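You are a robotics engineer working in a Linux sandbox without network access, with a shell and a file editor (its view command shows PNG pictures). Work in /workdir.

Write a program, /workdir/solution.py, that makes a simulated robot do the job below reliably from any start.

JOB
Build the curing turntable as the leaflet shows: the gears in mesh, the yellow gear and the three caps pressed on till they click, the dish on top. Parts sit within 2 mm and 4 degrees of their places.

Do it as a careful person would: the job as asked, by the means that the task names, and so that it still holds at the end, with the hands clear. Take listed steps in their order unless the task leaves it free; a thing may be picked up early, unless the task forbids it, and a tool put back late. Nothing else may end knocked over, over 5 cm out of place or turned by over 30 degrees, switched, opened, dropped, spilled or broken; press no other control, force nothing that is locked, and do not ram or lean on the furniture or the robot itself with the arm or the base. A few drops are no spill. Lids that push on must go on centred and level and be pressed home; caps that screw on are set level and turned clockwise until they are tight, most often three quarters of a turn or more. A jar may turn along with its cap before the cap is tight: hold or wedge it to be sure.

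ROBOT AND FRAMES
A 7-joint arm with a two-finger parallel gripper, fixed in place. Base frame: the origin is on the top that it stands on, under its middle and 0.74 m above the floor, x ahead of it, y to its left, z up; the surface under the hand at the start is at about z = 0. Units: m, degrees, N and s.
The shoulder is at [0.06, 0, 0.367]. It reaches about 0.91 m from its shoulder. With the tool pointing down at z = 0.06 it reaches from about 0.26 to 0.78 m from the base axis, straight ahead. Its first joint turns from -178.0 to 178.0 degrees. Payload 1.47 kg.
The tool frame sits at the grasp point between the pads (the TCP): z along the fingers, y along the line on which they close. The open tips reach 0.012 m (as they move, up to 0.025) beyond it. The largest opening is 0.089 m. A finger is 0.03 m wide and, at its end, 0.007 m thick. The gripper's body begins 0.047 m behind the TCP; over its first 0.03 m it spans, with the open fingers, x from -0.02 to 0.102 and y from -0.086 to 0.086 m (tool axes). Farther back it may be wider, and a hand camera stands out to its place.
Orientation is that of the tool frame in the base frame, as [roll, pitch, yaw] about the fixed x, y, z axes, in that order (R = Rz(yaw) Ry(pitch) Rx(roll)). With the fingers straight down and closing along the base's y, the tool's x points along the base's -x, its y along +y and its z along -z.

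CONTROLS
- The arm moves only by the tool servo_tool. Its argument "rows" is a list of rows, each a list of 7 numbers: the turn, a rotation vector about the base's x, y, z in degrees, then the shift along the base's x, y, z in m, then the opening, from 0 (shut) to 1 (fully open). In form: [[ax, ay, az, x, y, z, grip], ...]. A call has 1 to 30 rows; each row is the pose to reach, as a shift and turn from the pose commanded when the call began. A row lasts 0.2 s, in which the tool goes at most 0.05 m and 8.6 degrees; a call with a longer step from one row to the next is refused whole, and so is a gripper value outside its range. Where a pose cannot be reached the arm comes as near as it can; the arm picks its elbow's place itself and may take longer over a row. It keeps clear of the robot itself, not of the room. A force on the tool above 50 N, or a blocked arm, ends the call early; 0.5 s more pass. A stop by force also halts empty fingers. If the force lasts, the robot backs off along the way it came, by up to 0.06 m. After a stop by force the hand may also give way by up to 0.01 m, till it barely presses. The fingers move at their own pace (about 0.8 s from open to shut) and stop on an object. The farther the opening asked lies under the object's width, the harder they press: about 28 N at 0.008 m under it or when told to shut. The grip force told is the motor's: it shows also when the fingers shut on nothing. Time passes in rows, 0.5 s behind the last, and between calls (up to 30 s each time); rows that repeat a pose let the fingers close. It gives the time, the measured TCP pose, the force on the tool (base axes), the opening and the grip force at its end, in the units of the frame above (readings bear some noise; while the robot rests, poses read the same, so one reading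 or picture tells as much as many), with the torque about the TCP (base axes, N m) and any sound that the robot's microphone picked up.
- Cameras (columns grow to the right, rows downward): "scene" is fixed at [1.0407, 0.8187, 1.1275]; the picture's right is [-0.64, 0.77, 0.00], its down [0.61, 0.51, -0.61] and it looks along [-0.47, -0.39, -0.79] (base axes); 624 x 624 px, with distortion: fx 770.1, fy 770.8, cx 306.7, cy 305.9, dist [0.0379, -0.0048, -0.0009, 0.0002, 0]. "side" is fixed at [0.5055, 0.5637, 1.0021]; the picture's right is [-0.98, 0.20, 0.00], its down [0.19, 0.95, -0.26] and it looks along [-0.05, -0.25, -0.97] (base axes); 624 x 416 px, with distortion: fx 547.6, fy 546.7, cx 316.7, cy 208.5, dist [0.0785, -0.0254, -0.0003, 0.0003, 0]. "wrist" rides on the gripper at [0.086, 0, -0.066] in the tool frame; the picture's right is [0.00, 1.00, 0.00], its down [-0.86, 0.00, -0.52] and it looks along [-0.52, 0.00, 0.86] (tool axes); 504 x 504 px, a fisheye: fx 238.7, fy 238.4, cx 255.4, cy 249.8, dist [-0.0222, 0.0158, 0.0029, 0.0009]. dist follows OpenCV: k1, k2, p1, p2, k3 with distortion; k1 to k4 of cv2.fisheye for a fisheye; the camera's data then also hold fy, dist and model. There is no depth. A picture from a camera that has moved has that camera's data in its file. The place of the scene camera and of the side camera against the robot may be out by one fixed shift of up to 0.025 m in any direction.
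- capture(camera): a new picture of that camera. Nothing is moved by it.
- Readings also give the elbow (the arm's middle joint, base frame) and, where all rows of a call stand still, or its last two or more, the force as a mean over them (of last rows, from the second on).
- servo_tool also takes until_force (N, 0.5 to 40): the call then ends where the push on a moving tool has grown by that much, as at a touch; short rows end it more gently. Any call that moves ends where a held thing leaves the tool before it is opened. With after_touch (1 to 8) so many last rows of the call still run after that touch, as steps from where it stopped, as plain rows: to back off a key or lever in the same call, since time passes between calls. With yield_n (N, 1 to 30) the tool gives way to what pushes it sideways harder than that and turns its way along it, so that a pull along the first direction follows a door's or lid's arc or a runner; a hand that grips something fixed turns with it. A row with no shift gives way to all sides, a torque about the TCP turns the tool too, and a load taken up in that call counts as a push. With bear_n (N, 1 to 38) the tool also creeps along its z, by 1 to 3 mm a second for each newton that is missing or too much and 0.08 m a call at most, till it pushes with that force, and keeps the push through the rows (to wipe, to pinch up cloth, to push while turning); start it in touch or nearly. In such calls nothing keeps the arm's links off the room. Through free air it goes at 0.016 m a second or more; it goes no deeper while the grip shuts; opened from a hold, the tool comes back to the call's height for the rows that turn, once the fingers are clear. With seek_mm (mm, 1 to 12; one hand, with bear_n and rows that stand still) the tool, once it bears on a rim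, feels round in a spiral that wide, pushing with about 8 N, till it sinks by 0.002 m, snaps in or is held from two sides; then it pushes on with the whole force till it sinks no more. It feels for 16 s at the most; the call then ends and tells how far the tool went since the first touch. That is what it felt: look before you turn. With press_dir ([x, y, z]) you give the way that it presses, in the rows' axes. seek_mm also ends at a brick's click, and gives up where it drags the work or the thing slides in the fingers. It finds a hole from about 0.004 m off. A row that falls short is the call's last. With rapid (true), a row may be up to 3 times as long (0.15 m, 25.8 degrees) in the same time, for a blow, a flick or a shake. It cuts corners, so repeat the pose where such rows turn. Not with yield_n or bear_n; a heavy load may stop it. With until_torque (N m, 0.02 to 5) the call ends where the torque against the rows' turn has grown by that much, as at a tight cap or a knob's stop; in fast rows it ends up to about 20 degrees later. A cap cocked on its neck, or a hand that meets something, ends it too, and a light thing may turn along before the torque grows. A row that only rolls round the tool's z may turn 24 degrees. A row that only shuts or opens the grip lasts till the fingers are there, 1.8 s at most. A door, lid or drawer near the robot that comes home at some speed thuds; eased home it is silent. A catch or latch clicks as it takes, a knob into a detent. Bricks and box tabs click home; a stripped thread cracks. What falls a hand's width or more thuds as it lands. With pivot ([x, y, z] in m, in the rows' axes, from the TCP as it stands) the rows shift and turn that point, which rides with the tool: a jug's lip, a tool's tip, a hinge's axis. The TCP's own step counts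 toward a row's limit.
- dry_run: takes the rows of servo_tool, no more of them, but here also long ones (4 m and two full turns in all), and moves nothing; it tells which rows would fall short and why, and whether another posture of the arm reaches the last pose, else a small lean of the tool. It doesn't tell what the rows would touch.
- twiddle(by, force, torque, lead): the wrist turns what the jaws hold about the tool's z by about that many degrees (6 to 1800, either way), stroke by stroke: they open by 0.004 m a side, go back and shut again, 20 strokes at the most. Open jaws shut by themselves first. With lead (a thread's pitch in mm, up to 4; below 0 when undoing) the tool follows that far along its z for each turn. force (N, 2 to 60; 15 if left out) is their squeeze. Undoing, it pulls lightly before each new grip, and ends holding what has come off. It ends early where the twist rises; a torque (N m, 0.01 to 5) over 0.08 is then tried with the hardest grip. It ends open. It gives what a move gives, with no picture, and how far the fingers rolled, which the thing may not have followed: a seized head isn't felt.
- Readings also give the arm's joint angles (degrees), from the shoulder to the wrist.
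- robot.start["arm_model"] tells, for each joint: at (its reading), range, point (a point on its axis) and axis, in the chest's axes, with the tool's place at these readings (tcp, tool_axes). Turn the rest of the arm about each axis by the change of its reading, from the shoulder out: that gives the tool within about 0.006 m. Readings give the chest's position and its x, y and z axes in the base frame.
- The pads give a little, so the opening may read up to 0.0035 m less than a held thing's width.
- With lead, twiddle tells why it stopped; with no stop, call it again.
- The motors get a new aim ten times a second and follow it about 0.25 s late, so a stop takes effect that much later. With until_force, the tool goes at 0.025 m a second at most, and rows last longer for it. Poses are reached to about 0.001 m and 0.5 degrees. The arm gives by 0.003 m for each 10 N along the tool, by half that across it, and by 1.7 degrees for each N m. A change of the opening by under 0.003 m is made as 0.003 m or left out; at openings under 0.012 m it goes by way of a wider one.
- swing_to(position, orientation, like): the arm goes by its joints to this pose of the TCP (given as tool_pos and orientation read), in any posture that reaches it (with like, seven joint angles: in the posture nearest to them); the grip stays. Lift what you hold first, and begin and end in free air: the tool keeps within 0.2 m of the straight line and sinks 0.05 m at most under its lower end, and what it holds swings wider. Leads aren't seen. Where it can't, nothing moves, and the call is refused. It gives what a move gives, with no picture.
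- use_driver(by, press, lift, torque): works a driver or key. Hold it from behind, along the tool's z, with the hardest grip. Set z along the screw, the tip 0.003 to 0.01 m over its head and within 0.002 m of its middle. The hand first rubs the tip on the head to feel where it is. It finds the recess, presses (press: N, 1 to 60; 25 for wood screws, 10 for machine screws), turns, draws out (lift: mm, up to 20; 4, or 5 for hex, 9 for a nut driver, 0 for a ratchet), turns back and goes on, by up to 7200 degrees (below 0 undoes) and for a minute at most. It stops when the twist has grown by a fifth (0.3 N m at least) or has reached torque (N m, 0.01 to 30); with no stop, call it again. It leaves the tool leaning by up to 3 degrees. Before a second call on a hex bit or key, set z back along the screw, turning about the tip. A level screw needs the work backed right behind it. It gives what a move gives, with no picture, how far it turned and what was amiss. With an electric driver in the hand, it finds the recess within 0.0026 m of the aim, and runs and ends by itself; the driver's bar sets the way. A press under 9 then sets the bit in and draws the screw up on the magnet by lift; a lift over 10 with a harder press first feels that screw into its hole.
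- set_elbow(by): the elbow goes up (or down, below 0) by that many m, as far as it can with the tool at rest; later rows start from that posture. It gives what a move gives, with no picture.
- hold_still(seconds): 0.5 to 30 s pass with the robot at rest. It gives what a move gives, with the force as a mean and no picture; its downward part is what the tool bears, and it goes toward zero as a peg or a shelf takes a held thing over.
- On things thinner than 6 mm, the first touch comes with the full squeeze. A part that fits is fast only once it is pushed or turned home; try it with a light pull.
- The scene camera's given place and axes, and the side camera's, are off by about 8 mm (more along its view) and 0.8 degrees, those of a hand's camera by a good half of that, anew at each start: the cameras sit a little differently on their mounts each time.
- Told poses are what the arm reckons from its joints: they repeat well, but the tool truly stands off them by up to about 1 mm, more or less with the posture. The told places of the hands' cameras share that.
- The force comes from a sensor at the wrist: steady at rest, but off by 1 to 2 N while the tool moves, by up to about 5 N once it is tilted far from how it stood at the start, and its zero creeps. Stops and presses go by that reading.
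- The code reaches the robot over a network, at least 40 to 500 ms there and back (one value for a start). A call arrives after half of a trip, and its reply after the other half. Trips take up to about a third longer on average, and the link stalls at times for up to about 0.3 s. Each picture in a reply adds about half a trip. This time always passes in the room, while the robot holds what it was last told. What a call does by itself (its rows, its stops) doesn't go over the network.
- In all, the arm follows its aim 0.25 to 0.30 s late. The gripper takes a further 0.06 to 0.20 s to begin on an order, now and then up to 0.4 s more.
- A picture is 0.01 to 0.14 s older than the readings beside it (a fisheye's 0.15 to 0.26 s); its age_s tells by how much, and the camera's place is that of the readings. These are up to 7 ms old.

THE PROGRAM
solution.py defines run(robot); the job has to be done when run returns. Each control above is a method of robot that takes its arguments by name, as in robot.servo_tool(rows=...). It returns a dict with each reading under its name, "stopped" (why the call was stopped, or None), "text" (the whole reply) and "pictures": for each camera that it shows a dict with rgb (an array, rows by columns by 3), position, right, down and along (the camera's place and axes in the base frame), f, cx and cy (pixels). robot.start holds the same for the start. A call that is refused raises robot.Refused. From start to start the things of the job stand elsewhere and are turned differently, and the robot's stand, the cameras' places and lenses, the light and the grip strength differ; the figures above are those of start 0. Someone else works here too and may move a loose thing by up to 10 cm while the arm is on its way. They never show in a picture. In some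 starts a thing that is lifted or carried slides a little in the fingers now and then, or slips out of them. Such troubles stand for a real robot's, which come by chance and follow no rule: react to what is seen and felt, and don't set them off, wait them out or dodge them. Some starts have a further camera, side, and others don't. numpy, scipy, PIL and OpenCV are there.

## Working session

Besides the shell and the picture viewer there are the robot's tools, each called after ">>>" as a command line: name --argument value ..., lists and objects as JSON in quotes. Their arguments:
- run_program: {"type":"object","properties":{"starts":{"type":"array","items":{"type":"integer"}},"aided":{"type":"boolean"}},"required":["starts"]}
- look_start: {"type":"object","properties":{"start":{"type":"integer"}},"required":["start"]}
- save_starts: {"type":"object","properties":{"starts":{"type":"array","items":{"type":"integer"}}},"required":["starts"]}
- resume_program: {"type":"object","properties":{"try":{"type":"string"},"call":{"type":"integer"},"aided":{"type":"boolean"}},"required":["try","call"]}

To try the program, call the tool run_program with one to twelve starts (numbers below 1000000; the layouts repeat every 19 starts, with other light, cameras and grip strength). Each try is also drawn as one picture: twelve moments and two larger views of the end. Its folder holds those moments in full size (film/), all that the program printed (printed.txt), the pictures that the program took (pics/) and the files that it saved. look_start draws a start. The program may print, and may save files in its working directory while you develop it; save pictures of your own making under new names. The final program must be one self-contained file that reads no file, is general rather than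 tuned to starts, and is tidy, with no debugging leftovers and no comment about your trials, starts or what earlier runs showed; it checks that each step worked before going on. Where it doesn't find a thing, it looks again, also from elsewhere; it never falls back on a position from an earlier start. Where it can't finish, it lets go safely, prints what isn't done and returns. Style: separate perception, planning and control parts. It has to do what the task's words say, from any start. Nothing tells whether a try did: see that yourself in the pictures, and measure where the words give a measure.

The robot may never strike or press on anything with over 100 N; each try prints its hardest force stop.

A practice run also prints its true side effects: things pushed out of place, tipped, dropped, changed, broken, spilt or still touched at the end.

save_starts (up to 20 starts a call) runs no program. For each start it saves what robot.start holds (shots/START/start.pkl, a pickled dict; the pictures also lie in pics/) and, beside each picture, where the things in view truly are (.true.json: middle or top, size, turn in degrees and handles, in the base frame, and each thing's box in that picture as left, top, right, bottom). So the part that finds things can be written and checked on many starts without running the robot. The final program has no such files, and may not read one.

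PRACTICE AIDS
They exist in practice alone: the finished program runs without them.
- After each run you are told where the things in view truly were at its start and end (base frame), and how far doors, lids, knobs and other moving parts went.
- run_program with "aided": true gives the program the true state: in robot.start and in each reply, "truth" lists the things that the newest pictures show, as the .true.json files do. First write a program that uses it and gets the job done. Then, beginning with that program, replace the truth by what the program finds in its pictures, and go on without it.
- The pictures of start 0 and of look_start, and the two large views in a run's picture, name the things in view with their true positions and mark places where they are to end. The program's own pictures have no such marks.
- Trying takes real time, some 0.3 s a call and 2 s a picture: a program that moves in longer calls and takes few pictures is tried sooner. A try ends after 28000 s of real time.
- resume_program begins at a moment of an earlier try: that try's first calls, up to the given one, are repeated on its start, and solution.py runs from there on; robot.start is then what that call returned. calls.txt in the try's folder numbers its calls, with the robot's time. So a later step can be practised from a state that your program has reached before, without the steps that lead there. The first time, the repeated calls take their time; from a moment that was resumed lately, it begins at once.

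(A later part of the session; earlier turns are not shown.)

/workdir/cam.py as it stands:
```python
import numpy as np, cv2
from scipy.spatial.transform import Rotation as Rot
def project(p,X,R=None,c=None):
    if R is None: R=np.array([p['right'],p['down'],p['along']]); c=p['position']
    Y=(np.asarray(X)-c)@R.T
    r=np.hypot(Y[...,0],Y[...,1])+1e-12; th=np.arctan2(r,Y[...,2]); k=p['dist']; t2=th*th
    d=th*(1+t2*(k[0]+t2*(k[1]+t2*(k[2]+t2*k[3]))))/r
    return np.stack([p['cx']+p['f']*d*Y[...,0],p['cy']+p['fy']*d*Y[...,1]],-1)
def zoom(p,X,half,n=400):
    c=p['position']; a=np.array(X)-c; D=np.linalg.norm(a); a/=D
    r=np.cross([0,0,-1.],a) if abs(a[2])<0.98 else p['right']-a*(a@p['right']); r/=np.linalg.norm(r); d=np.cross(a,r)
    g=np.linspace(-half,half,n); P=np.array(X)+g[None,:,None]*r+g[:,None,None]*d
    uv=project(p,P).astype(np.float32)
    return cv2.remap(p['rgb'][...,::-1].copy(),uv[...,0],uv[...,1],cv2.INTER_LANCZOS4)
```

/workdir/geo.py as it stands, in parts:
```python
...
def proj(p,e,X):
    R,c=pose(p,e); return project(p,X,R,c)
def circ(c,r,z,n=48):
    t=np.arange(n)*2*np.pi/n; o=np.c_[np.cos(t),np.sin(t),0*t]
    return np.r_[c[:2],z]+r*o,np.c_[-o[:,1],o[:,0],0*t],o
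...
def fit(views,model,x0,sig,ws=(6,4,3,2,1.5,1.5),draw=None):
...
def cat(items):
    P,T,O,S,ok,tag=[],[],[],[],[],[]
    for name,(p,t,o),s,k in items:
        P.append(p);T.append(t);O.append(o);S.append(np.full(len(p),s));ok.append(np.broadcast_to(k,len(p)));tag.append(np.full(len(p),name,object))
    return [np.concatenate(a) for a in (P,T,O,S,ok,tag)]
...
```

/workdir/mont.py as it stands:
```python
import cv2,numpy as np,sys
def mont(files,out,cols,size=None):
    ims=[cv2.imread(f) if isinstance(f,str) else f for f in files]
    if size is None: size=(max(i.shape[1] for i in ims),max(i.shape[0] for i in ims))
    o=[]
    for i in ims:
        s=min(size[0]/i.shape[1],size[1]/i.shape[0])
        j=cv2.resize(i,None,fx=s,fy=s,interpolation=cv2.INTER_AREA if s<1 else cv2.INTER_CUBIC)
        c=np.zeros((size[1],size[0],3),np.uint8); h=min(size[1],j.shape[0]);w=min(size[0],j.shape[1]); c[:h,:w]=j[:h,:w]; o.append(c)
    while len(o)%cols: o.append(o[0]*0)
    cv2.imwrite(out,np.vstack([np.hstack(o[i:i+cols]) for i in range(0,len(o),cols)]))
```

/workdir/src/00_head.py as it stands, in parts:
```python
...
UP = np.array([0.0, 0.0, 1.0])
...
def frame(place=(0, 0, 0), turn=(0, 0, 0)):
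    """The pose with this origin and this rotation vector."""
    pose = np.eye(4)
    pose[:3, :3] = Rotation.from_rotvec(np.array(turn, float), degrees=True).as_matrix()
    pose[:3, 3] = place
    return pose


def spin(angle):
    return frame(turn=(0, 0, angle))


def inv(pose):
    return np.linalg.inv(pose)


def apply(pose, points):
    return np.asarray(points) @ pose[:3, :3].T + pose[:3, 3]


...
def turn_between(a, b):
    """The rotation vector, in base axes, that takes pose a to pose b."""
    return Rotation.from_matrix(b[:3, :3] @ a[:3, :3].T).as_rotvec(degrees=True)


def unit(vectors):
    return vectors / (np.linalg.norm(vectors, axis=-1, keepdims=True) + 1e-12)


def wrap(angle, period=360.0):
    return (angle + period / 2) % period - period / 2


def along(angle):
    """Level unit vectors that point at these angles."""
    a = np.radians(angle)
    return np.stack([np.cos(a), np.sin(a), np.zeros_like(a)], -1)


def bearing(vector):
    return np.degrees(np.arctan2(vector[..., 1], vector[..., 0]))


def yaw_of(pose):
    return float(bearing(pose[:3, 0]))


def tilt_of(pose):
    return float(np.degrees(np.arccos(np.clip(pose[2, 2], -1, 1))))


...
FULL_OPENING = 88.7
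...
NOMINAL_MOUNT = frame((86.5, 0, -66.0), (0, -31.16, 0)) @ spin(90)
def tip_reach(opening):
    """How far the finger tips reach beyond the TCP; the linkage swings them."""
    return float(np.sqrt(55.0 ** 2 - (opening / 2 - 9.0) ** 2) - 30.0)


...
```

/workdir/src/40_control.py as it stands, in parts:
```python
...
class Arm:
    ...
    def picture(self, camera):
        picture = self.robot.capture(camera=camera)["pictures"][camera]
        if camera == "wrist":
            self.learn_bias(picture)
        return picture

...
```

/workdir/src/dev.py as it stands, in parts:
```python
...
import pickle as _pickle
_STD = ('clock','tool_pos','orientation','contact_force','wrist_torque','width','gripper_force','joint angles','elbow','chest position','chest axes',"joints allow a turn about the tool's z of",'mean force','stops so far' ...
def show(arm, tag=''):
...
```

>>> run_program --starts '[0]' --aided true

```text
start 0: the program ran to its end; ended at 166 s after 73 calls; force stops 0; side effects: none; picture: runs/004_start0/film.png
truly, at the start (base frame, m): turntable base middle [0.419, 0.243, 0.047], turned -179.0 degrees; orange idler gear middle [0.306, 0.405, 0.014], turned -19.0 degrees; orange idler gear middle [0.241, 0.398, 0.016], turned 70.0 degrees; orange idler gear middle [0.169, 0.371, 0.017], turned -31.0 degrees; blue ring gear middle [0.595, 0.227, 0.025], turned -179.0 degrees; white drip dish middle [0.245, 0.218, 0.02], turned -179.0 degrees; yellow drive gear middle [0.387, 0.338, 0.017], turned 56.0 degrees; white axle cap middle [0.466, 0.367, 0.014], turned 128.0 degrees; white axle cap middle [0.623, 0.353, 0.014], turned -179.0 degrees; white axle cap middle [0.793, 0.239, 0.006], turned -137.0 degrees; turntable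 kit board middle [0.419, 0.263, 0.004], turned -179.0 degrees; turntable leaflet middle [0.595, -0.014, 0.133], turned -180.0 degrees
truly, at the end (base frame, m): turntable base middle [0.419, 0.243, 0.047], turned -179.0 degrees; orange idler gear middle [0.306, 0.405, 0.014], turned -19.0 degrees; orange idler gear middle [0.241, 0.398, 0.016], turned 71.0 degrees; orange idler gear middle [0.169, 0.371, 0.017], turned -31.0 degrees; blue ring gear middle [0.595, 0.227, 0.025], turned -179.0 degrees; white drip dish middle [0.245, 0.218, 0.02], turned -179.0 degrees; yellow drive gear middle [0.387, 0.338, 0.017], turned 56.0 degrees; white axle cap middle [0.466, 0.367, 0.014], turned 128.0 degrees; white axle cap middle [0.623, 0.353, 0.014], turned -179.0 degrees; white axle cap middle [0.793, 0.239, 0.006], turned -137.0 degrees; turntable kit board middle [0.419, 0.263, 0.004], turned -179.0 degrees; turntable leaflet middle [0.595, -0.014, 0.133], turned -180.0 degrees; sanding block middle [0.95, 0.19, 0.125], turned -180.0 degrees; oak board middle [0.99, 0.35, 0.125], turned -180.0 degrees
 19, -123] []
drive 114.9 [367.2 366.3 109.6] aim [366.5 366.3 110. ] [179.8, 0.2, -54.2] F [0.  0.1 0.3] T [-0.02, 0.01, 0.01] w 0.04 0.0 j [-75, -41, 124, 123, 52, 45, 69] []
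drive 119.3 [362.8 312.8 109.9] aim [362.7 312.8 110. ] [179.8, 0.0, 45.9] F [-0.   0.1  0.2] T [0.01, -0.04, 0.01] w 0.04 0.1 j [-87, -26, 136, 134, 34, 32, -25] []
drive 123.7 [416.2 318.3 109.8] aim [416.  318.4 110. ] [-179.9, 0.2, 145.8] F [0.1 0.1 0.2] T [-0.07, 0.02, 0.0] w 0.04 0.0 j [-111, -26, 154, 126, 21, 32, -119] []
cap 132.4 [610.4 385.5  59.9] aim [609.8 385.4  60. ] [179.8, 0.1, -68.1] F [0.  0.2 0. ] T [-0.04, 0.0, 0.01] w 0.04 0.1 j [-117, -74, 129, 65, 56, 65, 80] []
cap 136.8 [593.7 333.9  60. ] aim [593.3 334.4  60. ] [180.0, -0.1, 32.1] F [0.1 0.2 0.2] T [-0.03, 0.02, 0.01] w 0.04 0.0 j [-119, -61, 140, 82, 45, 52, -24] []
cap 141.4 [646.6 326.9  60. ] aim [646.5 327.   60. ] [180.0, 0.2, 131.9] F [-0.   0.3  0.2] T [-0.04, -0.01, 0.0] w 0.04 0.2 j [-134, -65, 153, 67, 30, 54, -117] []
fing 146.5 [544.7 359.3  40. ] aim [544.5 360.   40. ] [180.0, -0.1, 36.7] F [0.  0.3 0.2] T [-0.02, 0.01, 0.0] w 0.0 22.0 j [-111, -61, 138, 89, 50, 49, -28] []
touch 151.1 [544.1 359.9  32.2] aim [544.1 359.9  32.2] [180.0, -0.1, 36.7] F [0.1 0.1 0.4] T [-0.04, 0.05, 0.0] w 0.0 21.6 j [-111, -62, 139, 89, 51, 49, -28] ["stopped in row 18: the force on the tool changed by as much as was asked; the commanded pose now lies on the row's line, as far along as the tool got"]
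fing 153.2 [545.  359.6  39.9] aim [544.5 360.   40. ] [180.0, -0.1, 36.7] F [0.1 0.2 0.1] T [-0.03, 0.0, 0.0] w 0.016 0.1 j [-111, -62, 138, 89, 50, 49, -28] []
touch 157.6 [544.5 359.8  33.3] aim [544.5 359.8  33.3] [180.0, 0.0, 36.7] F [0.2 0.2 0.9] T [-0.03, 0.06, 0.01] w 0.016 0.0 j [-111, -62, 139, 89, 51, 49, -29] ["stopped in row 17: the force on the tool changed by as much as was asked; the commanded pose now lies on the row's line, as far along as the tool got"]
fing 159.7 [544.8 360.2  40. ] aim [544.5 360.   40. ] [-180.0, 0.0, 36.2] F [0.  0.2 0. ] T [-0.02, -0.02, 0.0] w 0.04 0.0 j [-110, -62, 138, 89, 51, 50, -28] []
touch 164.4 [544.7 360.2  32.1] aim [544.7 360.2  32.1] [-180.0, 0.0, 36.2] F [0.2 0.4 0.6] T [-0.06, 0.04, 0.0] w 0.04 0.0 j [-111, -63, 139, 89, 51, 49, -28] ["stopped in row 19: the force on the tool changed by as much as was asked; the commanded pose now lies on the row's line, as far along as the tool got"]
[-0.61440392  0.45428794  0.03027235] [0.1897176  0.13467463 0.20739115]
```

```bash
cd /workdir; python -c "
import pickle
for i,l in enumerate(pickle.load(open('runs/004_start0/log.pkl','rb'))): print(i,l['tag'],l['state']['clock'],[round(x) for x in l['state']['joint angles']],l['state']['elbow'])
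" | head -27; grep -c reach runs/004_start0/printed.txt
```

```text
0 over 5.9 [23, -9, 11, 118, 2, 71, -1] [0.0619, 0.0109, 0.6641]
1 base 10.9 [26, 17, 10, 134, -6, 30, 127] [0.1779, 0.0681, 0.632]
2 base 14.3 [16, 14, 20, 139, -11, 28, 71] [0.171, 0.0499, 0.639]
3 base 17.7 [4, 13, 29, 142, -14, 27, 11] [0.171, 0.0331, 0.6409]
4 base 20.9 [-8, 17, 37, 139, -21, 29, -47] [0.1892, 0.0141, 0.6349]
5 base 24.3 [-17, 25, 47, 132, -33, 35, -99] [0.222, -0.0091, 0.6169]
6 base 26.9 [-7, 21, 43, 135, -28, 32, -65] [0.2059, 0.018, 0.626]
7 base 30.9 [9, 21, 24, 130, -16, 32, 11] [0.2061, 0.0449, 0.6229]
8 base 35.1 [22, 15, 8, 136, -4, 28, 89] [0.176, 0.054, 0.636]
9 ring 38.0 [24, 43, 6, 99, -6, 38, 100] [0.276, 0.101, 0.5451]
10 ring 42.0 [0, 37, 23, 115, -26, 33, 18] [0.2749, 0.019, 0.5719]
11 ring 46.0 [-14, 51, 37, 97, -41, 46, -71] [0.3151, -0.0329, 0.5171]
12 dish 51.0 [-14, 12, 42, 162, -44, 12, -69] [0.1671, 0.011, 0.645]
13 dish 53.6 [-16, 18, 46, 156, -50, 17, -92] [0.1899, 0.003, 0.635]
14 idler0 62.7 [-69, -42, 133, 122, 52, 39, 68] [0.0171, 0.223, 0.559]
15 idler0 67.1 [-86, -29, 148, 133, 36, 26, -26] [0.0738, 0.183, 0.602]
16 idler0 71.4 [-101, -32, 157, 124, 26, 28, -123] [0.1172, 0.188, 0.5909]
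17 idler1 79.8 [-63, -35, 136, 130, 49, 32, 70] [-0.0, 0.1947, 0.5839]
18 idler1 84.2 [-83, -23, 153, 141, 30, 20, -22] [0.065, 0.1591, 0.619]
19 idler1 88.7 [-95, -27, 158, 133, 25, 24, -122] [0.0951, 0.1741, 0.606]
20 idler2 97.0 [-57, -26, 142, 142, 42, 23, 74] [-0.0008, 0.1549, 0.613]
21 idler2 101.4 [-78, -16, 156, 152, 25, 15, -19] [0.0529, 0.1292, 0.635]
22 idler2 105.8 [-86, -21, 158, 143, 24, 19, -123] [0.069, 0.1509, 0.6241]
23 drive 114.9 [-75, -41, 124, 123, 52, 45, 69] [0.0448, 0.2191, 0.5681]
24 drive 119.3 [-87, -26, 136, 134, 34, 32, -25] [0.0891, 0.1618, 0.6149]
25 drive 123.7 [-111, -26, 154, 126, 21, 32, -119] [0.1439, 0.1511, 0.6092]
26 cap 132.4 [-117, -74, 129, 65, 56, 65, 80] [0.2289, 0.2402, 0.4149]
0
```

```bash
cd /workdir; cat > g2.py <<'E'
from geo import *; from mont import mont
L=pickle.load(open('runs/004_start0/log.pkl','rb'))
V=[L[i]['pic'] for i in range(1,14)]
def model(q,c,vi):
    it=[]
    C=circ([q['rgx'],q['rgy']],q['ro'],q['rz_']); d=c[:2]-[q['rgx'],q['rgy']]
    it+=[('ro',C,0,(vi in(8,9,10))&(C[2][:,:2]@d<q['ro']))]
    it+=[('ri',circ([q['rgx'],q['rgy']],q['ri'],q['rz_']),-1,vi in(8,9,10))]
    it+=[('do',circ([q['dx'],q['dy']],q['do'],q['dz']),1,vi>10)]
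    it+=[('di',circ([q['dx'],q['dy']],q['di'],q['dz']),-1,vi>10)]
    b=np.array([q['bx'],q['by']])
    for k in range(4):
        a=np.radians(q['yaw']+90*k); o=np.array([np.cos(a),np.sin(a),0]); t=np.array([-o[1],o[0],0]); s=np.linspace(-50,50,20)[:,None]
        P=np.r_[b,q['bz']]+q['half']*o+s*t
        it+=[('top',(P,t+0*P,o+0*P),0,((c-P[0])@o<0)&(vi<8))]
    for k in range(4):
        a=np.radians(q['yaw']+90+120*k); cc=b+(q['R'] if k<3 else 0)*np.array([np.cos(a),np.sin(a)])
        C=circ(cc,q['cr'] if k<3 else q['cr0'],q['cz'],20); d=(c[:2]-cc)/np.linalg.norm(c[:2]-cc)
        it+=[('col',C,1,(C[2][:,:2]@d>-.6)&(vi<8))]
        zt=q['pz'] if k<3 else q['sz']; pr=q['pr'] if k<3 else q['sr']
        C=circ(cc,pr-.7,zt,14)
        it+=[('pin',C,1,(C[2][:,:2]@d<.2)&(vi<8))]
        for sg in (1,-1):
            o=sg*np.array([-d[1],d[0],0]); P=np.r_[cc,0]+pr*o+np.linspace(q['cz']+6,zt-3,6)[:,None]*[0,0,1]
            it+=[('side',(P,0*P+[0,0,1],o+0*P),0,vi<8)]
    return cat(it)
q=pickle.load(open('q.pkl','rb')); q.update(ro=54,ri=50.7,rgx=595.3,rgy=227.2,dy=218)
q,obs,r=fit(V,model,q,dict(rz_=.001),ws=(3,2,1.5,1.5))
pickle.dump(q,open('q2.pkl','wb'))
for tag in ('top','col','pin','side','ro','ri','do','di'):
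    z=np.concatenate([(a/np.maximum(o[3],1e-3))[(o[5]==tag)&(o[3]>.7)] for a,o in zip(r,obs)]); print(tag,len(z),np.percentile(z,[10,25,50,75,90]))
e=np.array([q[k] for k in ('rx','ry','rz','tx','ty','tz')])
o=[]
def ortho(p,X,half,n=480):
    g=np.linspace(-half,half,n); P=np.array(X)+g[None,:,None]*[1,0,0]-g[:,None,None]*[0,1,0]
    uv=proj(p,e,P).astype(np.float32); im=cv2.remap(p['rgb'][...,::-1].copy(),uv[...,0],uv[...,1],cv2.INTER_LANCZOS4)
    return (255*(im/255.)**.7).astype(np.uint8)
o=[ortho(L[i]['pic'],[169,371,18],24) for i in (20,21)]+[ortho(L[24]['pic'],[387,338,18],24)]+[ortho(L[10]['pic'],[595,227+30,18],30)]
mont(o,'m1.png',4,(400,400))
E
python g2.py
python - <<'E'
import numpy as np
def ik(r,z):
    x,y=r-76,z+246.7-367; D=np.hypot(x,y); a=np.arctan2(x,y)-np.arccos((297.7**2+D*D-351.2**2)/(2*297.7*D)); 
    b=np.arctan2(x-297.7*np.sin(a),y-297.7*np.cos(a)); return np.array([a,b])
for r0,r1 in((220,400),(400,700),(220,700)):
    q=(ik(r0,150)+ik(r1,150))/2; print(r0,r1,297.7*np.cos(q[0])+351.2*np.cos(q[1])+367-246.7)
E
```

```text
med px [0.46 0.29 0.34 0.22 0.13 0.33 0.21 0.28 0.25 0.27 0.24 0.19 0.19]
{'rx': 0.06, 'ry': -0.1, 'rz': -0.08, 'tx': 0.21, 'ty': 3.07, 'tz': 7.33, 'rgx': 595.21, 'rgy': 227.82, 'ro': 53.68, 'ri': 49.17, 'rz_': 41.0, 'dx': 245.6, 'dy': 218.74, 'do': 57.36, 'di': 54.13, 'dz': 29.49, 'bx': 419.63, 'by': 243.41, 'yaw': -178.46, 'bz': 56.52, 'half': 58.93, 'R': 30.02, 'cr': 6.05, 'cr0': 5.06, 'cz': 59.72, 'pz': 84.35, 'sz': 75.64, 'pr': 2.84, 'sr': 2.17}
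top 528 [-0.37 -0.22 -0.01  0.24  0.45]
col 452 [-0.37 -0.2  -0.    0.25  0.47]
pin 239 [-1.24 -0.54 -0.05  0.18  0.43]
side 353 [-0.77 -0.29  0.08  0.92  1.5 ]
ro 144 [-0.53 -0.27 -0.01  0.22  0.35]
ri 144 [-0.45 -0.24  0.01  0.26  0.4 ]
do 96 [-0.23 -0.11 -0.01  0.12  0.23]
di 95 [-0.83 -0.28 -0.01  0.23  0.46]
220 400 164.99816981157431
400 700 165.54370031910815
220 700 222.6515204593445
```

View /workdir/m1.png

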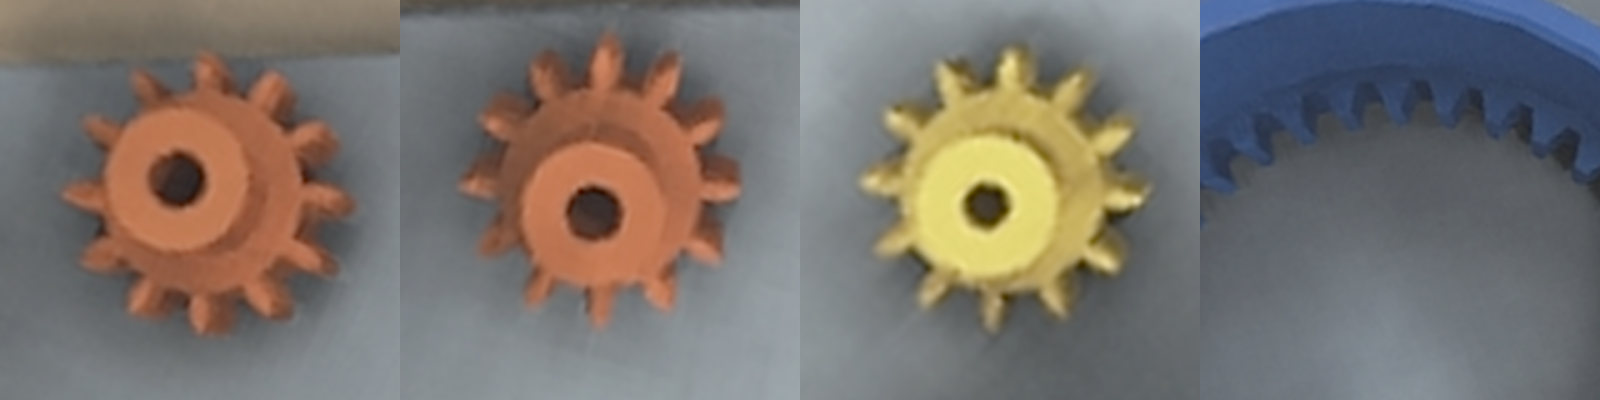

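```bash
cd /workdir; cat > src/10_shapes.py <<'E'


# =============================================================================
# Shapes of the kit and of the hand
# =============================================================================
# A shape has its origin in the middle of its underside.  It tells which points
# are solid and lists its edges as rows of: point, tangent, outward direction,
# kind, weight.

OUTLINE, CREASE, BRIGHT, DARK = range(4)
BOARD_TOP = 8.0


def edge_rows(points, tangents, outward, kind, weight=1.0):
    rows = np.empty((len(points), 11))
    rows[:, 0:3], rows[:, 3:6], rows[:, 6:9] = points, tangents, outward
    rows[:, 9], rows[:, 10] = kind, weight
    return rows


def circle(radius, height, kind, centre=(0, 0), spacing=1.5, weight=1.0):
    angles = np.linspace(0, 360, int(2 * np.pi * radius / spacing), endpoint=False)
    out = along(angles)
    return edge_rows(radius * out + [*centre[:2], height], along(angles + 90), out, kind, weight)


def segment(a, b, kind, count, weight=1.0):
    a, b = np.array(a, float), np.array(b, float)
    shares = (np.arange(count)[:, None] + 0.5) / count
    return edge_rows(a + shares * (b - a), unit(b - a), 0, kind, weight)


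def flanks(radius, low, high, eye, kind, centre=(0, 0), weight=1.0):
    """The two lines along which the eye sees a cylinder's side end."""
    offset = eye[:2] - centre[:2]
    half = np.degrees(np.arccos(min(1.0, radius / (np.linalg.norm(offset) + 1e-9))))
    feet = [radius * along(bearing(offset) + side * half) + [*centre[:2], 0] for side in (1, -1)]
    count = max(3, int((high - low) / 2))
    return np.vstack([segment(foot + low * UP, foot + high * UP, kind, count, weight) for foot in feet])


def repeated(rows, count):
    """The edges copied round the z axis."""
    copies = []
    for angle in np.arange(count) * 360 / count:
        copy = rows.copy()
        copy[:, :9] = apply(spin(angle), rows[:, :9].reshape(-1, 3)).reshape(-1, 9)
        copies.append(copy)
    return np.vstack(copies)


def cylindrical(points):
    return np.hypot(points[..., 0], points[..., 1]), points[..., 2]


class Gear:
    radius, height, teeth = 17.3, 18.0, 12
    root, face, hub, roof = 11.9, 10.0, 8.0, 1.5
    stations, half_widths = (11.7, 14.3, 17.3), (1.5, 1.6, 0.6)

    def __init__(self, name, bore):
        self.name, self.bore = name, bore

    def solid(self, points):
        r, z = cylindrical(points)
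        across = np.abs(r * np.radians(wrap(bearing(points), 360 / self.teeth)))
        taper = np.minimum(1, np.minimum(z, self.face - z) / self.roof)
        tooth = (r < self.radius) & (across < taper * np.interp(r, self.stations, self.half_widths))
        return (z > 0) & (((z < self.face) & (tooth | (r < self.root))) | ((z < self.height) & (r < self.hub)))

    def edges(self, eye):
        tooth = []
        for side in (1, -1):
            corners = np.column_stack([self.stations, side * np.array(self.half_widths), np.zeros(3)])
            for z in (self.roof, self.face - self.roof):
                tooth += [segment(a + z * UP, b + z * UP, OUTLINE, 2) for a, b in zip(corners, corners[1:])]
            tooth += [segment(c + self.roof * UP, c + (self.face - self.roof) * UP, OUTLINE, 3) for c in corners[1:]]
        return np.vstack([repeated(np.vstack(tooth), self.teeth),
                          circle(self.root, 0, OUTLINE), circle(self.root, self.face, OUTLINE),
                          circle(self.hub, self.height, BRIGHT, spacing=1.0),
                          circle(self.bore, self.height, DARK, spacing=0.7)])


class Cap:
    name, radius, height = "cap", 7.0, 11.0

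    def solid(self, points):
        r, z = cylindrical(points)
        return (r < self.radius) & (z > 0) & (z < self.height)

    def edges(self, eye):
        return np.vstack([circle(self.radius, self.height, CREASE, spacing=1.0),
                          circle(self.radius, 0, CREASE, spacing=1.0),
                          flanks(self.radius, 1, self.height - 1, eye, OUTLINE)])


class Ring:
    name, radius, height, teeth = "ring", 54.0, 33.0, 36
    inner, face = 49.0, 10.0
    stations, half_widths = (43.0, 48.0), (0.7, 2.4)

    def solid(self, points):
        r, z = cylindrical(points)
        across = np.abs(r * np.radians(wrap(bearing(points), 360 / self.teeth)))
        tooth = (r > self.stations[0]) & (across < np.interp(r, self.stations, self.half_widths))
        band = (z < self.face) & (tooth | (r > self.stations[1]))
        return (z > 0) & (r < self.radius) & (band | ((z < self.height) & (r > self.inner)))

    def edges(self, eye):
        tooth = []
        for side in (1, -1):
            tip, foot = np.column_stack([self.stations, side * np.array(self.half_widths), np.zeros(2)])
            tooth += [segment(tip + z * UP, foot + z * UP, OUTLINE, 2) for z in (0, self.face)]
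            tooth.append(segment(tip, tip + self.face * UP, OUTLINE, 2))
        return np.vstack([repeated(np.vstack(tooth), self.teeth),
                          circle(self.radius, self.height, OUTLINE, spacing=3),
                          circle(self.inner, self.height, DARK, spacing=3),
                          circle(self.radius, 0, OUTLINE, spacing=3),
                          flanks(self.radius, 2, self.height - 2, eye, OUTLINE)])


class Dish:
    name, radius, height = "dish", 57.2, 23.0
    inner, underside, floor, spigot = 54.0, 5.0, 8.0, 48.0

    def solid(self, points):
        r, z = cylindrical(points)
        wall = (r > self.inner) & (z < self.height)
        return ((r < self.radius) & (z > self.underside) & (wall | (z < self.floor))
                | (r < self.spigot) & (z > 0) & (z < self.floor))

    def edges(self, eye):
        return np.vstack([circle(self.radius, self.height, CREASE, spacing=3),
                          circle(self.inner, self.height, DARK, spacing=3),
                          circle(self.radius, self.underside, OUTLINE, spacing=3, weight=0.5),
                          flanks(self.radius, self.underside + 2, self.height - 2, eye, OUTLINE)])


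class Base:
    """The motor box.  Axle 0 is the drive shaft, axles 1 to 3 carry the idlers."""
    name, radius, height = "base", 83.5, 77.0
    half, deck, seat, bevel = 59.0, 51.0, 52.5, 2.0
    axles = np.vstack([np.zeros(3), 30.0 * along(np.array([90.0, 210.0, 330.0]))])
    axle_radii, axle_tops, collars = (2.3, 2.9, 2.9, 2.9), (68.3, 77.0, 77.0, 77.0), (5.0, 6.0, 6.0, 6.0)

    def solid(self, points):
        z = points[..., 2]
        inside = (np.abs(points[..., :2]).max(-1) < self.half - 0.3 * self.bevel) & (z < self.deck - 0.3 * self.bevel)
        for axle, radius, top in zip(self.axles, self.axle_radii, self.axle_tops):
            inside |= (cylindrical(points - axle)[0] < radius) & (z < top)
        return inside & (z > 0)

    def edges(self, eye):
        rows = []
        core = self.half - self.bevel
        for angle in range(0, 360, 90):
            out, side = along(float(angle)), along(angle + 90.0)
            for middle, run, span, hint in (
                    (core * out + (self.deck - self.bevel) * UP, side, core - 3, out + UP),
                    (core * out + self.bevel * UP, side, core - 3, out - UP),
                    (core * (out + side) + self.deck / 2 * UP, UP, self.deck / 2 - 4, out + side)):
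                normal = unit(np.cross(run, eye - middle))
                normal *= np.sign(normal @ hint)
                if normal @ unit(hint) > 0.72:
                    middle = middle + self.bevel * normal
                    rows.append(segment(middle - span * run, middle + span * run, CREASE, int(span / 2), 0.5))
        for axle, radius, top, collar in zip(self.axles, self.axle_radii, self.axle_tops, self.collars):
            rows.append(circle(collar, self.seat, BRIGHT, axle, spacing=1.2))
            rows.append(flanks(radius, self.seat + 3, top - 2, eye, CREASE, axle, weight=0.4))
        return np.vstack(rows)


BASE, RING, DISH, CAP = Base(), Ring(), Dish(), Cap()
DRIVE, IDLER = Gear("drive gear", 2.65), Gear("idler", 3.2)


@dataclass(eq=False)
class Part:
    shape: object
    pose: np.ndarray

    @property
    def middle(self):
        return apply(self.pose, self.shape.height / 2 * UP)


def hand_boxes(opening):
    """Boxes (low corner, high corner) that enclose the hand, in the tool frame."""
    tip, face = tip_reach(opening), opening / 2
    boxes = [((-22, -face - 44, -80), (104, face + 44, -47)), ((-45, -60, -260), (104, 60, -80))]
    for half_x, inside, outside, low, high in ((15.2, 0, 7.2, -20, 0), (15.5, 0, 12, -38, -20),
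                                               (17, 0, 25, -50, -38), (19, -6, 43, -72, -50)):
        for side in (1, -1):
            y = sorted([side * (face + inside), side * (face + outside)])
            boxes.append(((-half_x, y[0], tip + low), (half_x, y[1], tip + high)))
    return np.array(boxes, float)
E
cat > src/20_perception.py <<'E'


# =============================================================================
# Perception: cameras and model fitting
# =============================================================================

def told_camera(picture):
    pose = frame(np.array(picture["position"]) * 1000)
    axes = np.column_stack([picture["right"], picture["down"], picture["along"]])
    pose[:3, :3] = Rotation.from_matrix(axes).as_matrix()
    return pose


class Mount:
    """Where the wrist camera truly sits in the tool frame."""

    def __init__(self):
        self.pose = NOMINAL_MOUNT.copy()


class View:
    """A picture and the camera that took it; mount is None for a fixed camera."""

    def __init__(self, picture, mount=None, opening=FULL_OPENING):
        self.rgb = np.asarray(picture["rgb"], np.float32)
        self.lens = picture
        self.mount, self.opening = mount, opening
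        self.told = told_camera(picture)
        self.tool = self.told @ inv(NOMINAL_MOUNT)

    @property
    def camera(self):
        return self.told if self.mount is None else self.tool @ self.mount.pose

    @property
    def eye(self):
        return self.camera[:3, 3]

    def pixels(self, local):
        """Where points given in the camera's axes show in the picture."""
        k = np.r_[self.lens.get("dist", ()), np.zeros(5)]
        x, y, z = np.moveaxis(local, -1, 0)
        if self.lens.get("model") == "fisheye":
            r = np.hypot(x, y) + 1e-9
            angle = np.arctan2(r, z)
            gain = angle * np.polyval([k[3], k[2], k[1], k[0], 1], angle ** 2) / r
            x, y = x * gain, y * gain
        else:
            x, y = (np.clip(v / np.maximum(z, 1e-3), -1.2, 1.2) for v in (x, y))
            r2 = x * x + y * y
            gain = np.polyval([k[4], k[1], k[0], 1], r2)
            x, y = (x * gain + 2 * k[2] * x * y + k[3] * (r2 + 2 * x * x),
                    y * gain + k[2] * (r2 + 2 * y * y) + 2 * k[3] * x * y)
        f = self.lens["f"]
        return np.stack([self.lens["cx"] + f * x, self.lens["cy"] + self.lens.get("fy", f) * y], -1)

    def project(self, points):
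        return self.pixels(apply(inv(self.camera), points))

    def sample(self, pixels, image=None, method=cv2.INTER_LINEAR):
        """Colours at a two-dimensional array of pixel places."""
        return cv2.remap(self.rgb if image is None else image, pixels.astype(np.float32), None, method,
                         borderMode=cv2.BORDER_REPLICATE)

    def sees(self, points, margin=6):
        """Which points lie in the picture and are not behind the hand."""
        pixels = self.project(points)
        size = np.array(self.rgb.shape[1::-1])
        seen = np.all((pixels > margin) & (pixels < size - margin), axis=-1)
        if self.mount is None:
            return seen
        seen &= np.linalg.norm(pixels - size / 2, axis=-1) < 0.54 * size[0] - margin
        eye = self.mount.pose[:3, 3]
        with np.errstate(divide="ignore", invalid="ignore"):
            slopes = 1 / (apply(inv(self.tool), points) - eye)
            boxes = hand_boxes(self.opening)[2:] + [[-0.5, -0.5, 0], [0.5, 0.5, 0.5]]
            for box in [*boxes, np.array([(-30, -62, -90), (34, 62, -46)])]:
                a, b = (box[0] - eye) * slopes, (box[1] - eye) * slopes
                enter, leave = np.minimum(a, b).max(-1), np.maximum(a, b).min(-1)
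                seen &= ~((enter < leave) & (enter < 1) & (leave > 0))
        return seen


def blocked(part, points, eye, beyond=False, step=0.6):
    """Which sight lines from the eye to the points (or on beyond them) meet the part."""
    to_local = inv(part.pose)
    points, eye = apply(to_local, points), apply(to_local, eye)
    shape = part.shape
    rays = unit(points - eye)
    size = np.hypot(shape.radius, shape.height / 2)
    offset = shape.height / 2 * UP - eye
    nearest = rays @ offset
    chord = np.sqrt(np.maximum(size ** 2 - offset @ offset + nearest ** 2, 0))
    end = nearest + chord
    if not beyond:
        end = np.minimum(end, np.linalg.norm(points - eye, axis=1) - 0.4)
    near = (chord > 0) & (end > nearest - chord)
    hit = np.zeros(len(points), bool)
    if near.any():
        depths = end[near, None] - np.arange(0, (end - nearest + chord)[near].max(), step)
        hit[near] = shape.solid((eye + depths[..., None] * rays[near, None]).astype(np.float32)).any(1)
    return hit


def visible_edges(part, view, others):
    """The part's edges that this view shows, in the part's own frame."""
    eye = view.eye
    rows = part.shape.edges(apply(inv(part.pose), eye))
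    rows = rows[view.sees(apply(part.pose, rows[:, :3]))]
    points = apply(part.pose, rows[:, :3])
    across = np.cross(rows[:, 3:6] @ part.pose[:3, :3].T, unit(points - eye))
    keep = np.linalg.norm(across, axis=1) > 0.3
    across = unit(across)
    outline = rows[:, 9] == OUTLINE
    sides = [[blocked(part, (points + gap * side * across)[outline], eye, beyond=True) for side in (1, -1)]
             for gap in (0.35, 0.9)]
    keep[outline] &= (sides[0][0] != sides[0][1]) & (sides[1][0] == sides[0][0]) & (sides[1][1] == sides[0][1])
    nudged = points + 0.5 * unit(eye - points)
    keep[~outline] &= ~(blocked(part, (nudged + 0.15 * across)[~outline], eye)
                        & blocked(part, (nudged - 0.15 * across)[~outline], eye))
    for other in others:
        if other is not part:
            for side in (1, -1):
                keep[keep] = ~blocked(other, (points + 0.6 * side * across)[keep], eye, step=1.2)
    return rows[keep]


def find_edges(view, part, rows, window):
    """Search across each edge.  Gives the pixels found, their normals and their contrast."""
    points = apply(part.pose, rows[:, :3])
    pixels = view.project(points)
    tangents = unit(view.project(apply(part.pose, rows[:, :3] + 0.1 * rows[:, 3:6])) - pixels)
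    normals = tangents[:, ::-1] * [1, -1]
    outward = view.project(apply(part.pose, rows[:, :3] + 0.1 * rows[:, 6:9])) - pixels
    normals *= np.where((outward * normals).sum(1) < 0, -1, 1)[:, None]
    offsets = np.arange(-window - 1.5, window + 1.51, 0.25)
    lines = pixels[:, None] + offsets[:, None] * normals[:, None]
    profile = sum(view.sample(lines + shift * tangents[:, None], method=cv2.INTER_CUBIC)
                  for shift in (-0.6, 0, 0.6)) / 3
    slope = 4 * ndimage.gaussian_filter1d(profile, 2.0, axis=1, order=1)
    kind = rows[:, 9:10]
    contrast = np.where(kind == BRIGHT, -slope.mean(-1),
                        np.where(kind == DARK, slope.mean(-1), np.sqrt((slope ** 2).mean(-1))))
    peak = (contrast[:, 1:-1] >= contrast[:, :-2]) & (contrast[:, 1:-1] > contrast[:, 2:])
    peak &= np.abs(offsets[1:-1]) <= window + 0.01
    merit = np.where(peak, np.sqrt(np.maximum(contrast[:, 1:-1], 0)), 0) * np.exp(-0.5 * (offsets[1:-1] / window) ** 2)
    index, best = np.arange(len(rows)), merit.argmax(1)
    before, top, after = (contrast[index, best + k] for k in range(3))
    fine = np.clip(0.5 * (before - after) / np.minimum(before - 2 * top + after, -1e-6), -1, 1)
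    found = pixels + (offsets[best + 1] + 0.25 * fine)[:, None] * normals
    return found, normals, np.where(merit[index, best] > 0, top, 0)


@dataclass
class Fit:
    """How well a part's edges agree with the pictures."""
    support: float = 0.0
    count: int = 0
    spread: np.ndarray = field(default_factory=lambda: np.full(6, np.inf))


def nudge(pose, change, pivot=(0, 0, 0)):
    """Shift and turn a pose along its own axes, about a point of its own."""
    return pose @ frame(pivot) @ frame(change[:3], change[3:]) @ frame(-np.array(pivot, float))


def fit(views, free, others=(), windows=(4, 2.5, 1.5, 1.5), mount_slack=None):
    """Move parts until their edges lie on those in the views.

    free maps each part to the shifts and turns (six standard deviations, along
    its own axes) that it may make.  With mount_slack the camera's mount is
    fitted as well.  Gives a Fit for each part.
    """
    parts = list(free)
    slack = np.concatenate([np.array(free[part], float) for part in parts] + [mount_slack or np.zeros(6)])
    prior = 1 / np.maximum(slack, 1e-5) ** 2
    total = np.zeros(len(slack))
    for round_, window in enumerate(windows):
        if round_ == 0 or (round_ % 2 == 0 and window > 1.4):
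            edges = [(view, k, visible_edges(part, view, [*parts, *others]))
                     for view in views for k, part in enumerate(parts)]
        matches = [(view, k, rows, *find_edges(view, parts[k], rows, window)) for view, k, rows in edges if len(rows)]
        for _ in range(3):
            normal_matrix, gradient = np.diag(prior), -prior * total
            agree = np.zeros((len(parts), 2))
            for view, k, rows, found, normals, contrast in matches:
                jacobian, miss = edge_equations(view, parts[k], rows, found, normals)
                sure = rows[:, 10] * np.clip((contrast - 1.5) / 5, 0, 1)
                weight = sure / (1 + (miss / max(0.4, window / 3)) ** 2) / 0.8 ** 2
                columns = np.r_[6 * k:6 * k + 6, -6:0]
                normal_matrix[np.ix_(columns, columns)] += jacobian.T @ (weight[:, None] * jacobian)
                gradient[columns] += jacobian.T @ (weight * miss)
                agree[k] += (sure * (np.abs(miss) < 0.8)).sum(), rows[:, 10].sum()
            change = np.linalg.solve(normal_matrix, gradient)
            total += change
            for k, part in enumerate(parts):
                part.pose = nudge(part.pose, change[6 * k:6 * k + 6], part.shape.height / 2 * UP)
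            if mount_slack:
                views[0].mount.pose = nudge(views[0].mount.pose, change[-6:])
    spread = np.sqrt(np.diag(np.linalg.inv(normal_matrix)))
    return {part: Fit(agree[k, 0] / max(agree[k, 1], 1), int(agree[k, 1]), spread[6 * k:6 * k + 6])
            for k, part in enumerate(parts)}


def edge_equations(view, part, rows, found, normals):
    """How far each edge misses, and how that changes with the part's and the mount's pose."""
    to_camera = inv(view.camera) @ part.pose
    local = apply(to_camera, rows[:, :3])
    pixels = view.pixels(local)
    slope = np.stack([((view.pixels(local + 0.01 * axis) - pixels) * normals).sum(1) / 0.01 for axis in np.eye(3)], 1)
    own = slope @ to_camera[:3, :3]
    arms = rows[:, :3] - part.shape.height / 2 * UP
    jacobian = np.hstack([own, np.radians(np.cross(arms, own)), -slope, -np.radians(np.cross(local, slope))])
    return jacobian, ((found - pixels) * normals).sum(1)
E
cat > lib.py <<'E'
import pickle,glob,time,json
_src=''.join(open(f).read() for f in sorted(glob.glob('/workdir/src/[0-9]*.py')))
import sys
exec(compile(_src,'all_src','exec'),globals())
open('/workdir/all_src','w').write(_src)
from mont import mont
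np.set_printoptions(precision=2,suppress=True,linewidth=170)
def overlay(v,parts,others=(),k=6,pad=10,size=None,gam=.7):
    R=[(p,visible_edges(p,v,[*parts,*others])) for p in parts]
    uv=np.vstack([v.project(apply(p.pose,r[:,:3])) for p,r in R]+[v.project(p.middle)[None] for p in parts[:1]]); kind=np.concatenate([r[:,9] for p,r in R]+[[4]])
    a=np.clip(uv.min(0)-pad,0,490).astype(int); b=np.maximum(np.clip(uv.max(0)+pad,0,624).astype(int),a+10)
    if size: k=size/max(b-a)
    im=cv2.resize((255*(v.rgb[a[1]:b[1],a[0]:b[0],::-1]/255.)**gam).astype(np.uint8),None,fx=k,fy=k,interpolation=cv2.INTER_CUBIC)
    for u,c in zip((uv-a+.5)*k-.5,kind): cv2.circle(im,tuple((u*16).astype(int)),18,[(0,255,0),(255,255,0),(255,0,255),(0,255,255),(0,0,255)][int(c)],-1,cv2.LINE_AA,4)
    return im
def desc(p):
    return f"{p.shape.name} {p.middle} yaw {yaw_of(p.pose):.1f} tilt {tilt_of(p.pose):.1f}"
E
cat > g3.py <<'E'
from lib import *
L=pickle.load(open('runs/004_start0/log.pkl','rb'))
m=Mount(); m.pose=nudge(m.pose,[.2,3.3,6.6,0,-.1,0])
V=[View(l['pic'],m,l['state']['width']*1e3) for l in L]
base=Part(BASE,frame((419.4,243.2,8),(0,0,-178.5))); ring=Part(RING,frame((595.2,227.8,8),(0,0,6))); dish=Part(DISH,frame((245.6,218.7,8)))
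S=[5,5,0,0,0,5]
t=time.time();print(fit(V[1:9],{base:S},mount_slack=[5,5,5,1,1,1]),time.time()-t)
print(desc(base),(inv(NOMINAL_MOUNT)@m.pose)[:3,3],turn_between(np.eye(4),inv(NOMINAL_MOUNT)@m.pose))
pickle.dump(m.pose,open('m4.pkl','wb'))
S=[5,5,5,3,3,5]
print(fit(V[9:12],{ring:S}),desc(ring)); print(fit(V[12:14],{dish:[5,5,5,3,3,0]}),desc(dish))
g=Part(IDLER,frame((169,371.3,8),(0,0,-31))); print(fit(V[20:23],{g:S}),desc(g))
y=Part(DRIVE,frame((387,338.3,8),(0,0,56))); print(fit(V[23:26],{y:S}),desc(y))
c=Part(CAP,frame((623,353,8))); print(fit(V[26:29],{c:S}),desc(c))
mont([overlay(V[3],[base],size=500),overlay(V[10],[ring],size=500),overlay(V[12],[dish],size=500),overlay(V[21],[g],size=500),overlay(V[23],[y],size=500),overlay(V[27],[c],size=500)],'m1.png',3)
E
python g3.py
```

```text
{Part(shape=<lib.Base object at 0x7fe4ebff38c0>, pose=array([[ -1.  ,   0.03,  -0.  , 419.61],
       [ -0.03,  -1.  ,  -0.  , 243.42],
       [ -0.  ,  -0.  ,   1.  ,   8.  ],
       [  0.  ,   0.  ,   0.  ,   1.  ]])): Fit(support=np.float64(0.9021193257339905), count=1382, spread=array([0.03, 0.03, 0.  , 0.  , 0.  , 0.07]))} 0.4028787612915039
base [419.61 243.42  46.5 ] yaw -178.4 tilt 0.0 [-0.    3.55  6.36] [ 0.06 -0.02 -0.17]
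{Part(shape=<lib.Ring object at 0x7fe4ebff3b60>, pose=array([[  0.99,  -0.11,  -0.  , 595.2 ],
       [  0.11,   0.99,  -0.  , 227.89],
       [  0.  ,   0.  ,   1.  ,   8.87],
       [  0.  ,   0.  ,   0.  ,   1.  ]])): Fit(support=np.float64(0.5012057247421253), count=1206, spread=array([0.06, 0.05, 0.04, 0.2 , 0.24, 0.07]))} ring [595.18 227.82  25.37] yaw 6.3 tilt 0.3
{Part(shape=<lib.Dish object at 0x7fe4ebff3cb0>, pose=array([[  1.  ,   0.  ,   0.01, 245.4 ],
       [ -0.  ,   1.  ,   0.  , 218.77],
       [ -0.01,  -0.  ,   1.  ,   7.94],
       [  0.  ,   0.  ,   0.  ,   1.  ]])): Fit(support=np.float64(0.969522569521234), count=464, spread=array([0.06, 0.07, 0.08, 0.23, 0.24, 0.  ]))} dish [245.46 218.78  19.44] yaw -0.0 tilt 0.3
{Part(shape=<lib.Gear object at 0x7fe4ebe620d0>, pose=array([[  0.86,   0.51,  -0.  , 168.83],
       [ -0.51,   0.86,   0.  , 372.02],
       [  0.  ,   0.  ,   1.  ,   7.64],
       [  0.  ,   0.  ,   0.  ,   1.  ]])): Fit(support=np.float64(0.8467508877527579), count=708, spread=array([0.03, 0.03, 0.09, 0.24, 0.25, 0.13]))} idler [168.78 372.03  16.64] yaw -30.7 tilt 0.3
{Part(shape=<lib.Gear object at 0x7fe4eb5d4050>, pose=array([[  0.56,  -0.83,   0.01, 386.61],
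       [  0.83,   0.56,   0.  , 338.65],
       [ -0.  ,   0.  ,   1.  ,   7.19],
       [  0.  ,   0.  ,   0.  ,   1.  ]])): Fit(support=np.float64(0.8053403963747713), count=679, spread=array([0.04, 0.04, 0.14, 0.33, 0.32, 0.15]))} drive gear [386.66 338.67  16.19] yaw 55.9 tilt 0.3
{Part(shape=<lib.Cap object at 0x7fe4ebff3e00>, pose=array([[  1.  ,  -0.  ,   0.01, 621.97],
       [  0.  ,   1.  ,   0.01, 353.88],
       [ -0.01,  -0.01,   1.  ,   6.92],
       [  0.  ,   0.  ,   0.  ,   1.  ]])): Fit(support=np.float64(0.85093897934918), count=219, spread=array([0.05, 0.06, 0.13, 0.6 , 0.6 , 4.79]))} cap [622.04 353.93  12.42] yaw 0.0 tilt 0.8
```

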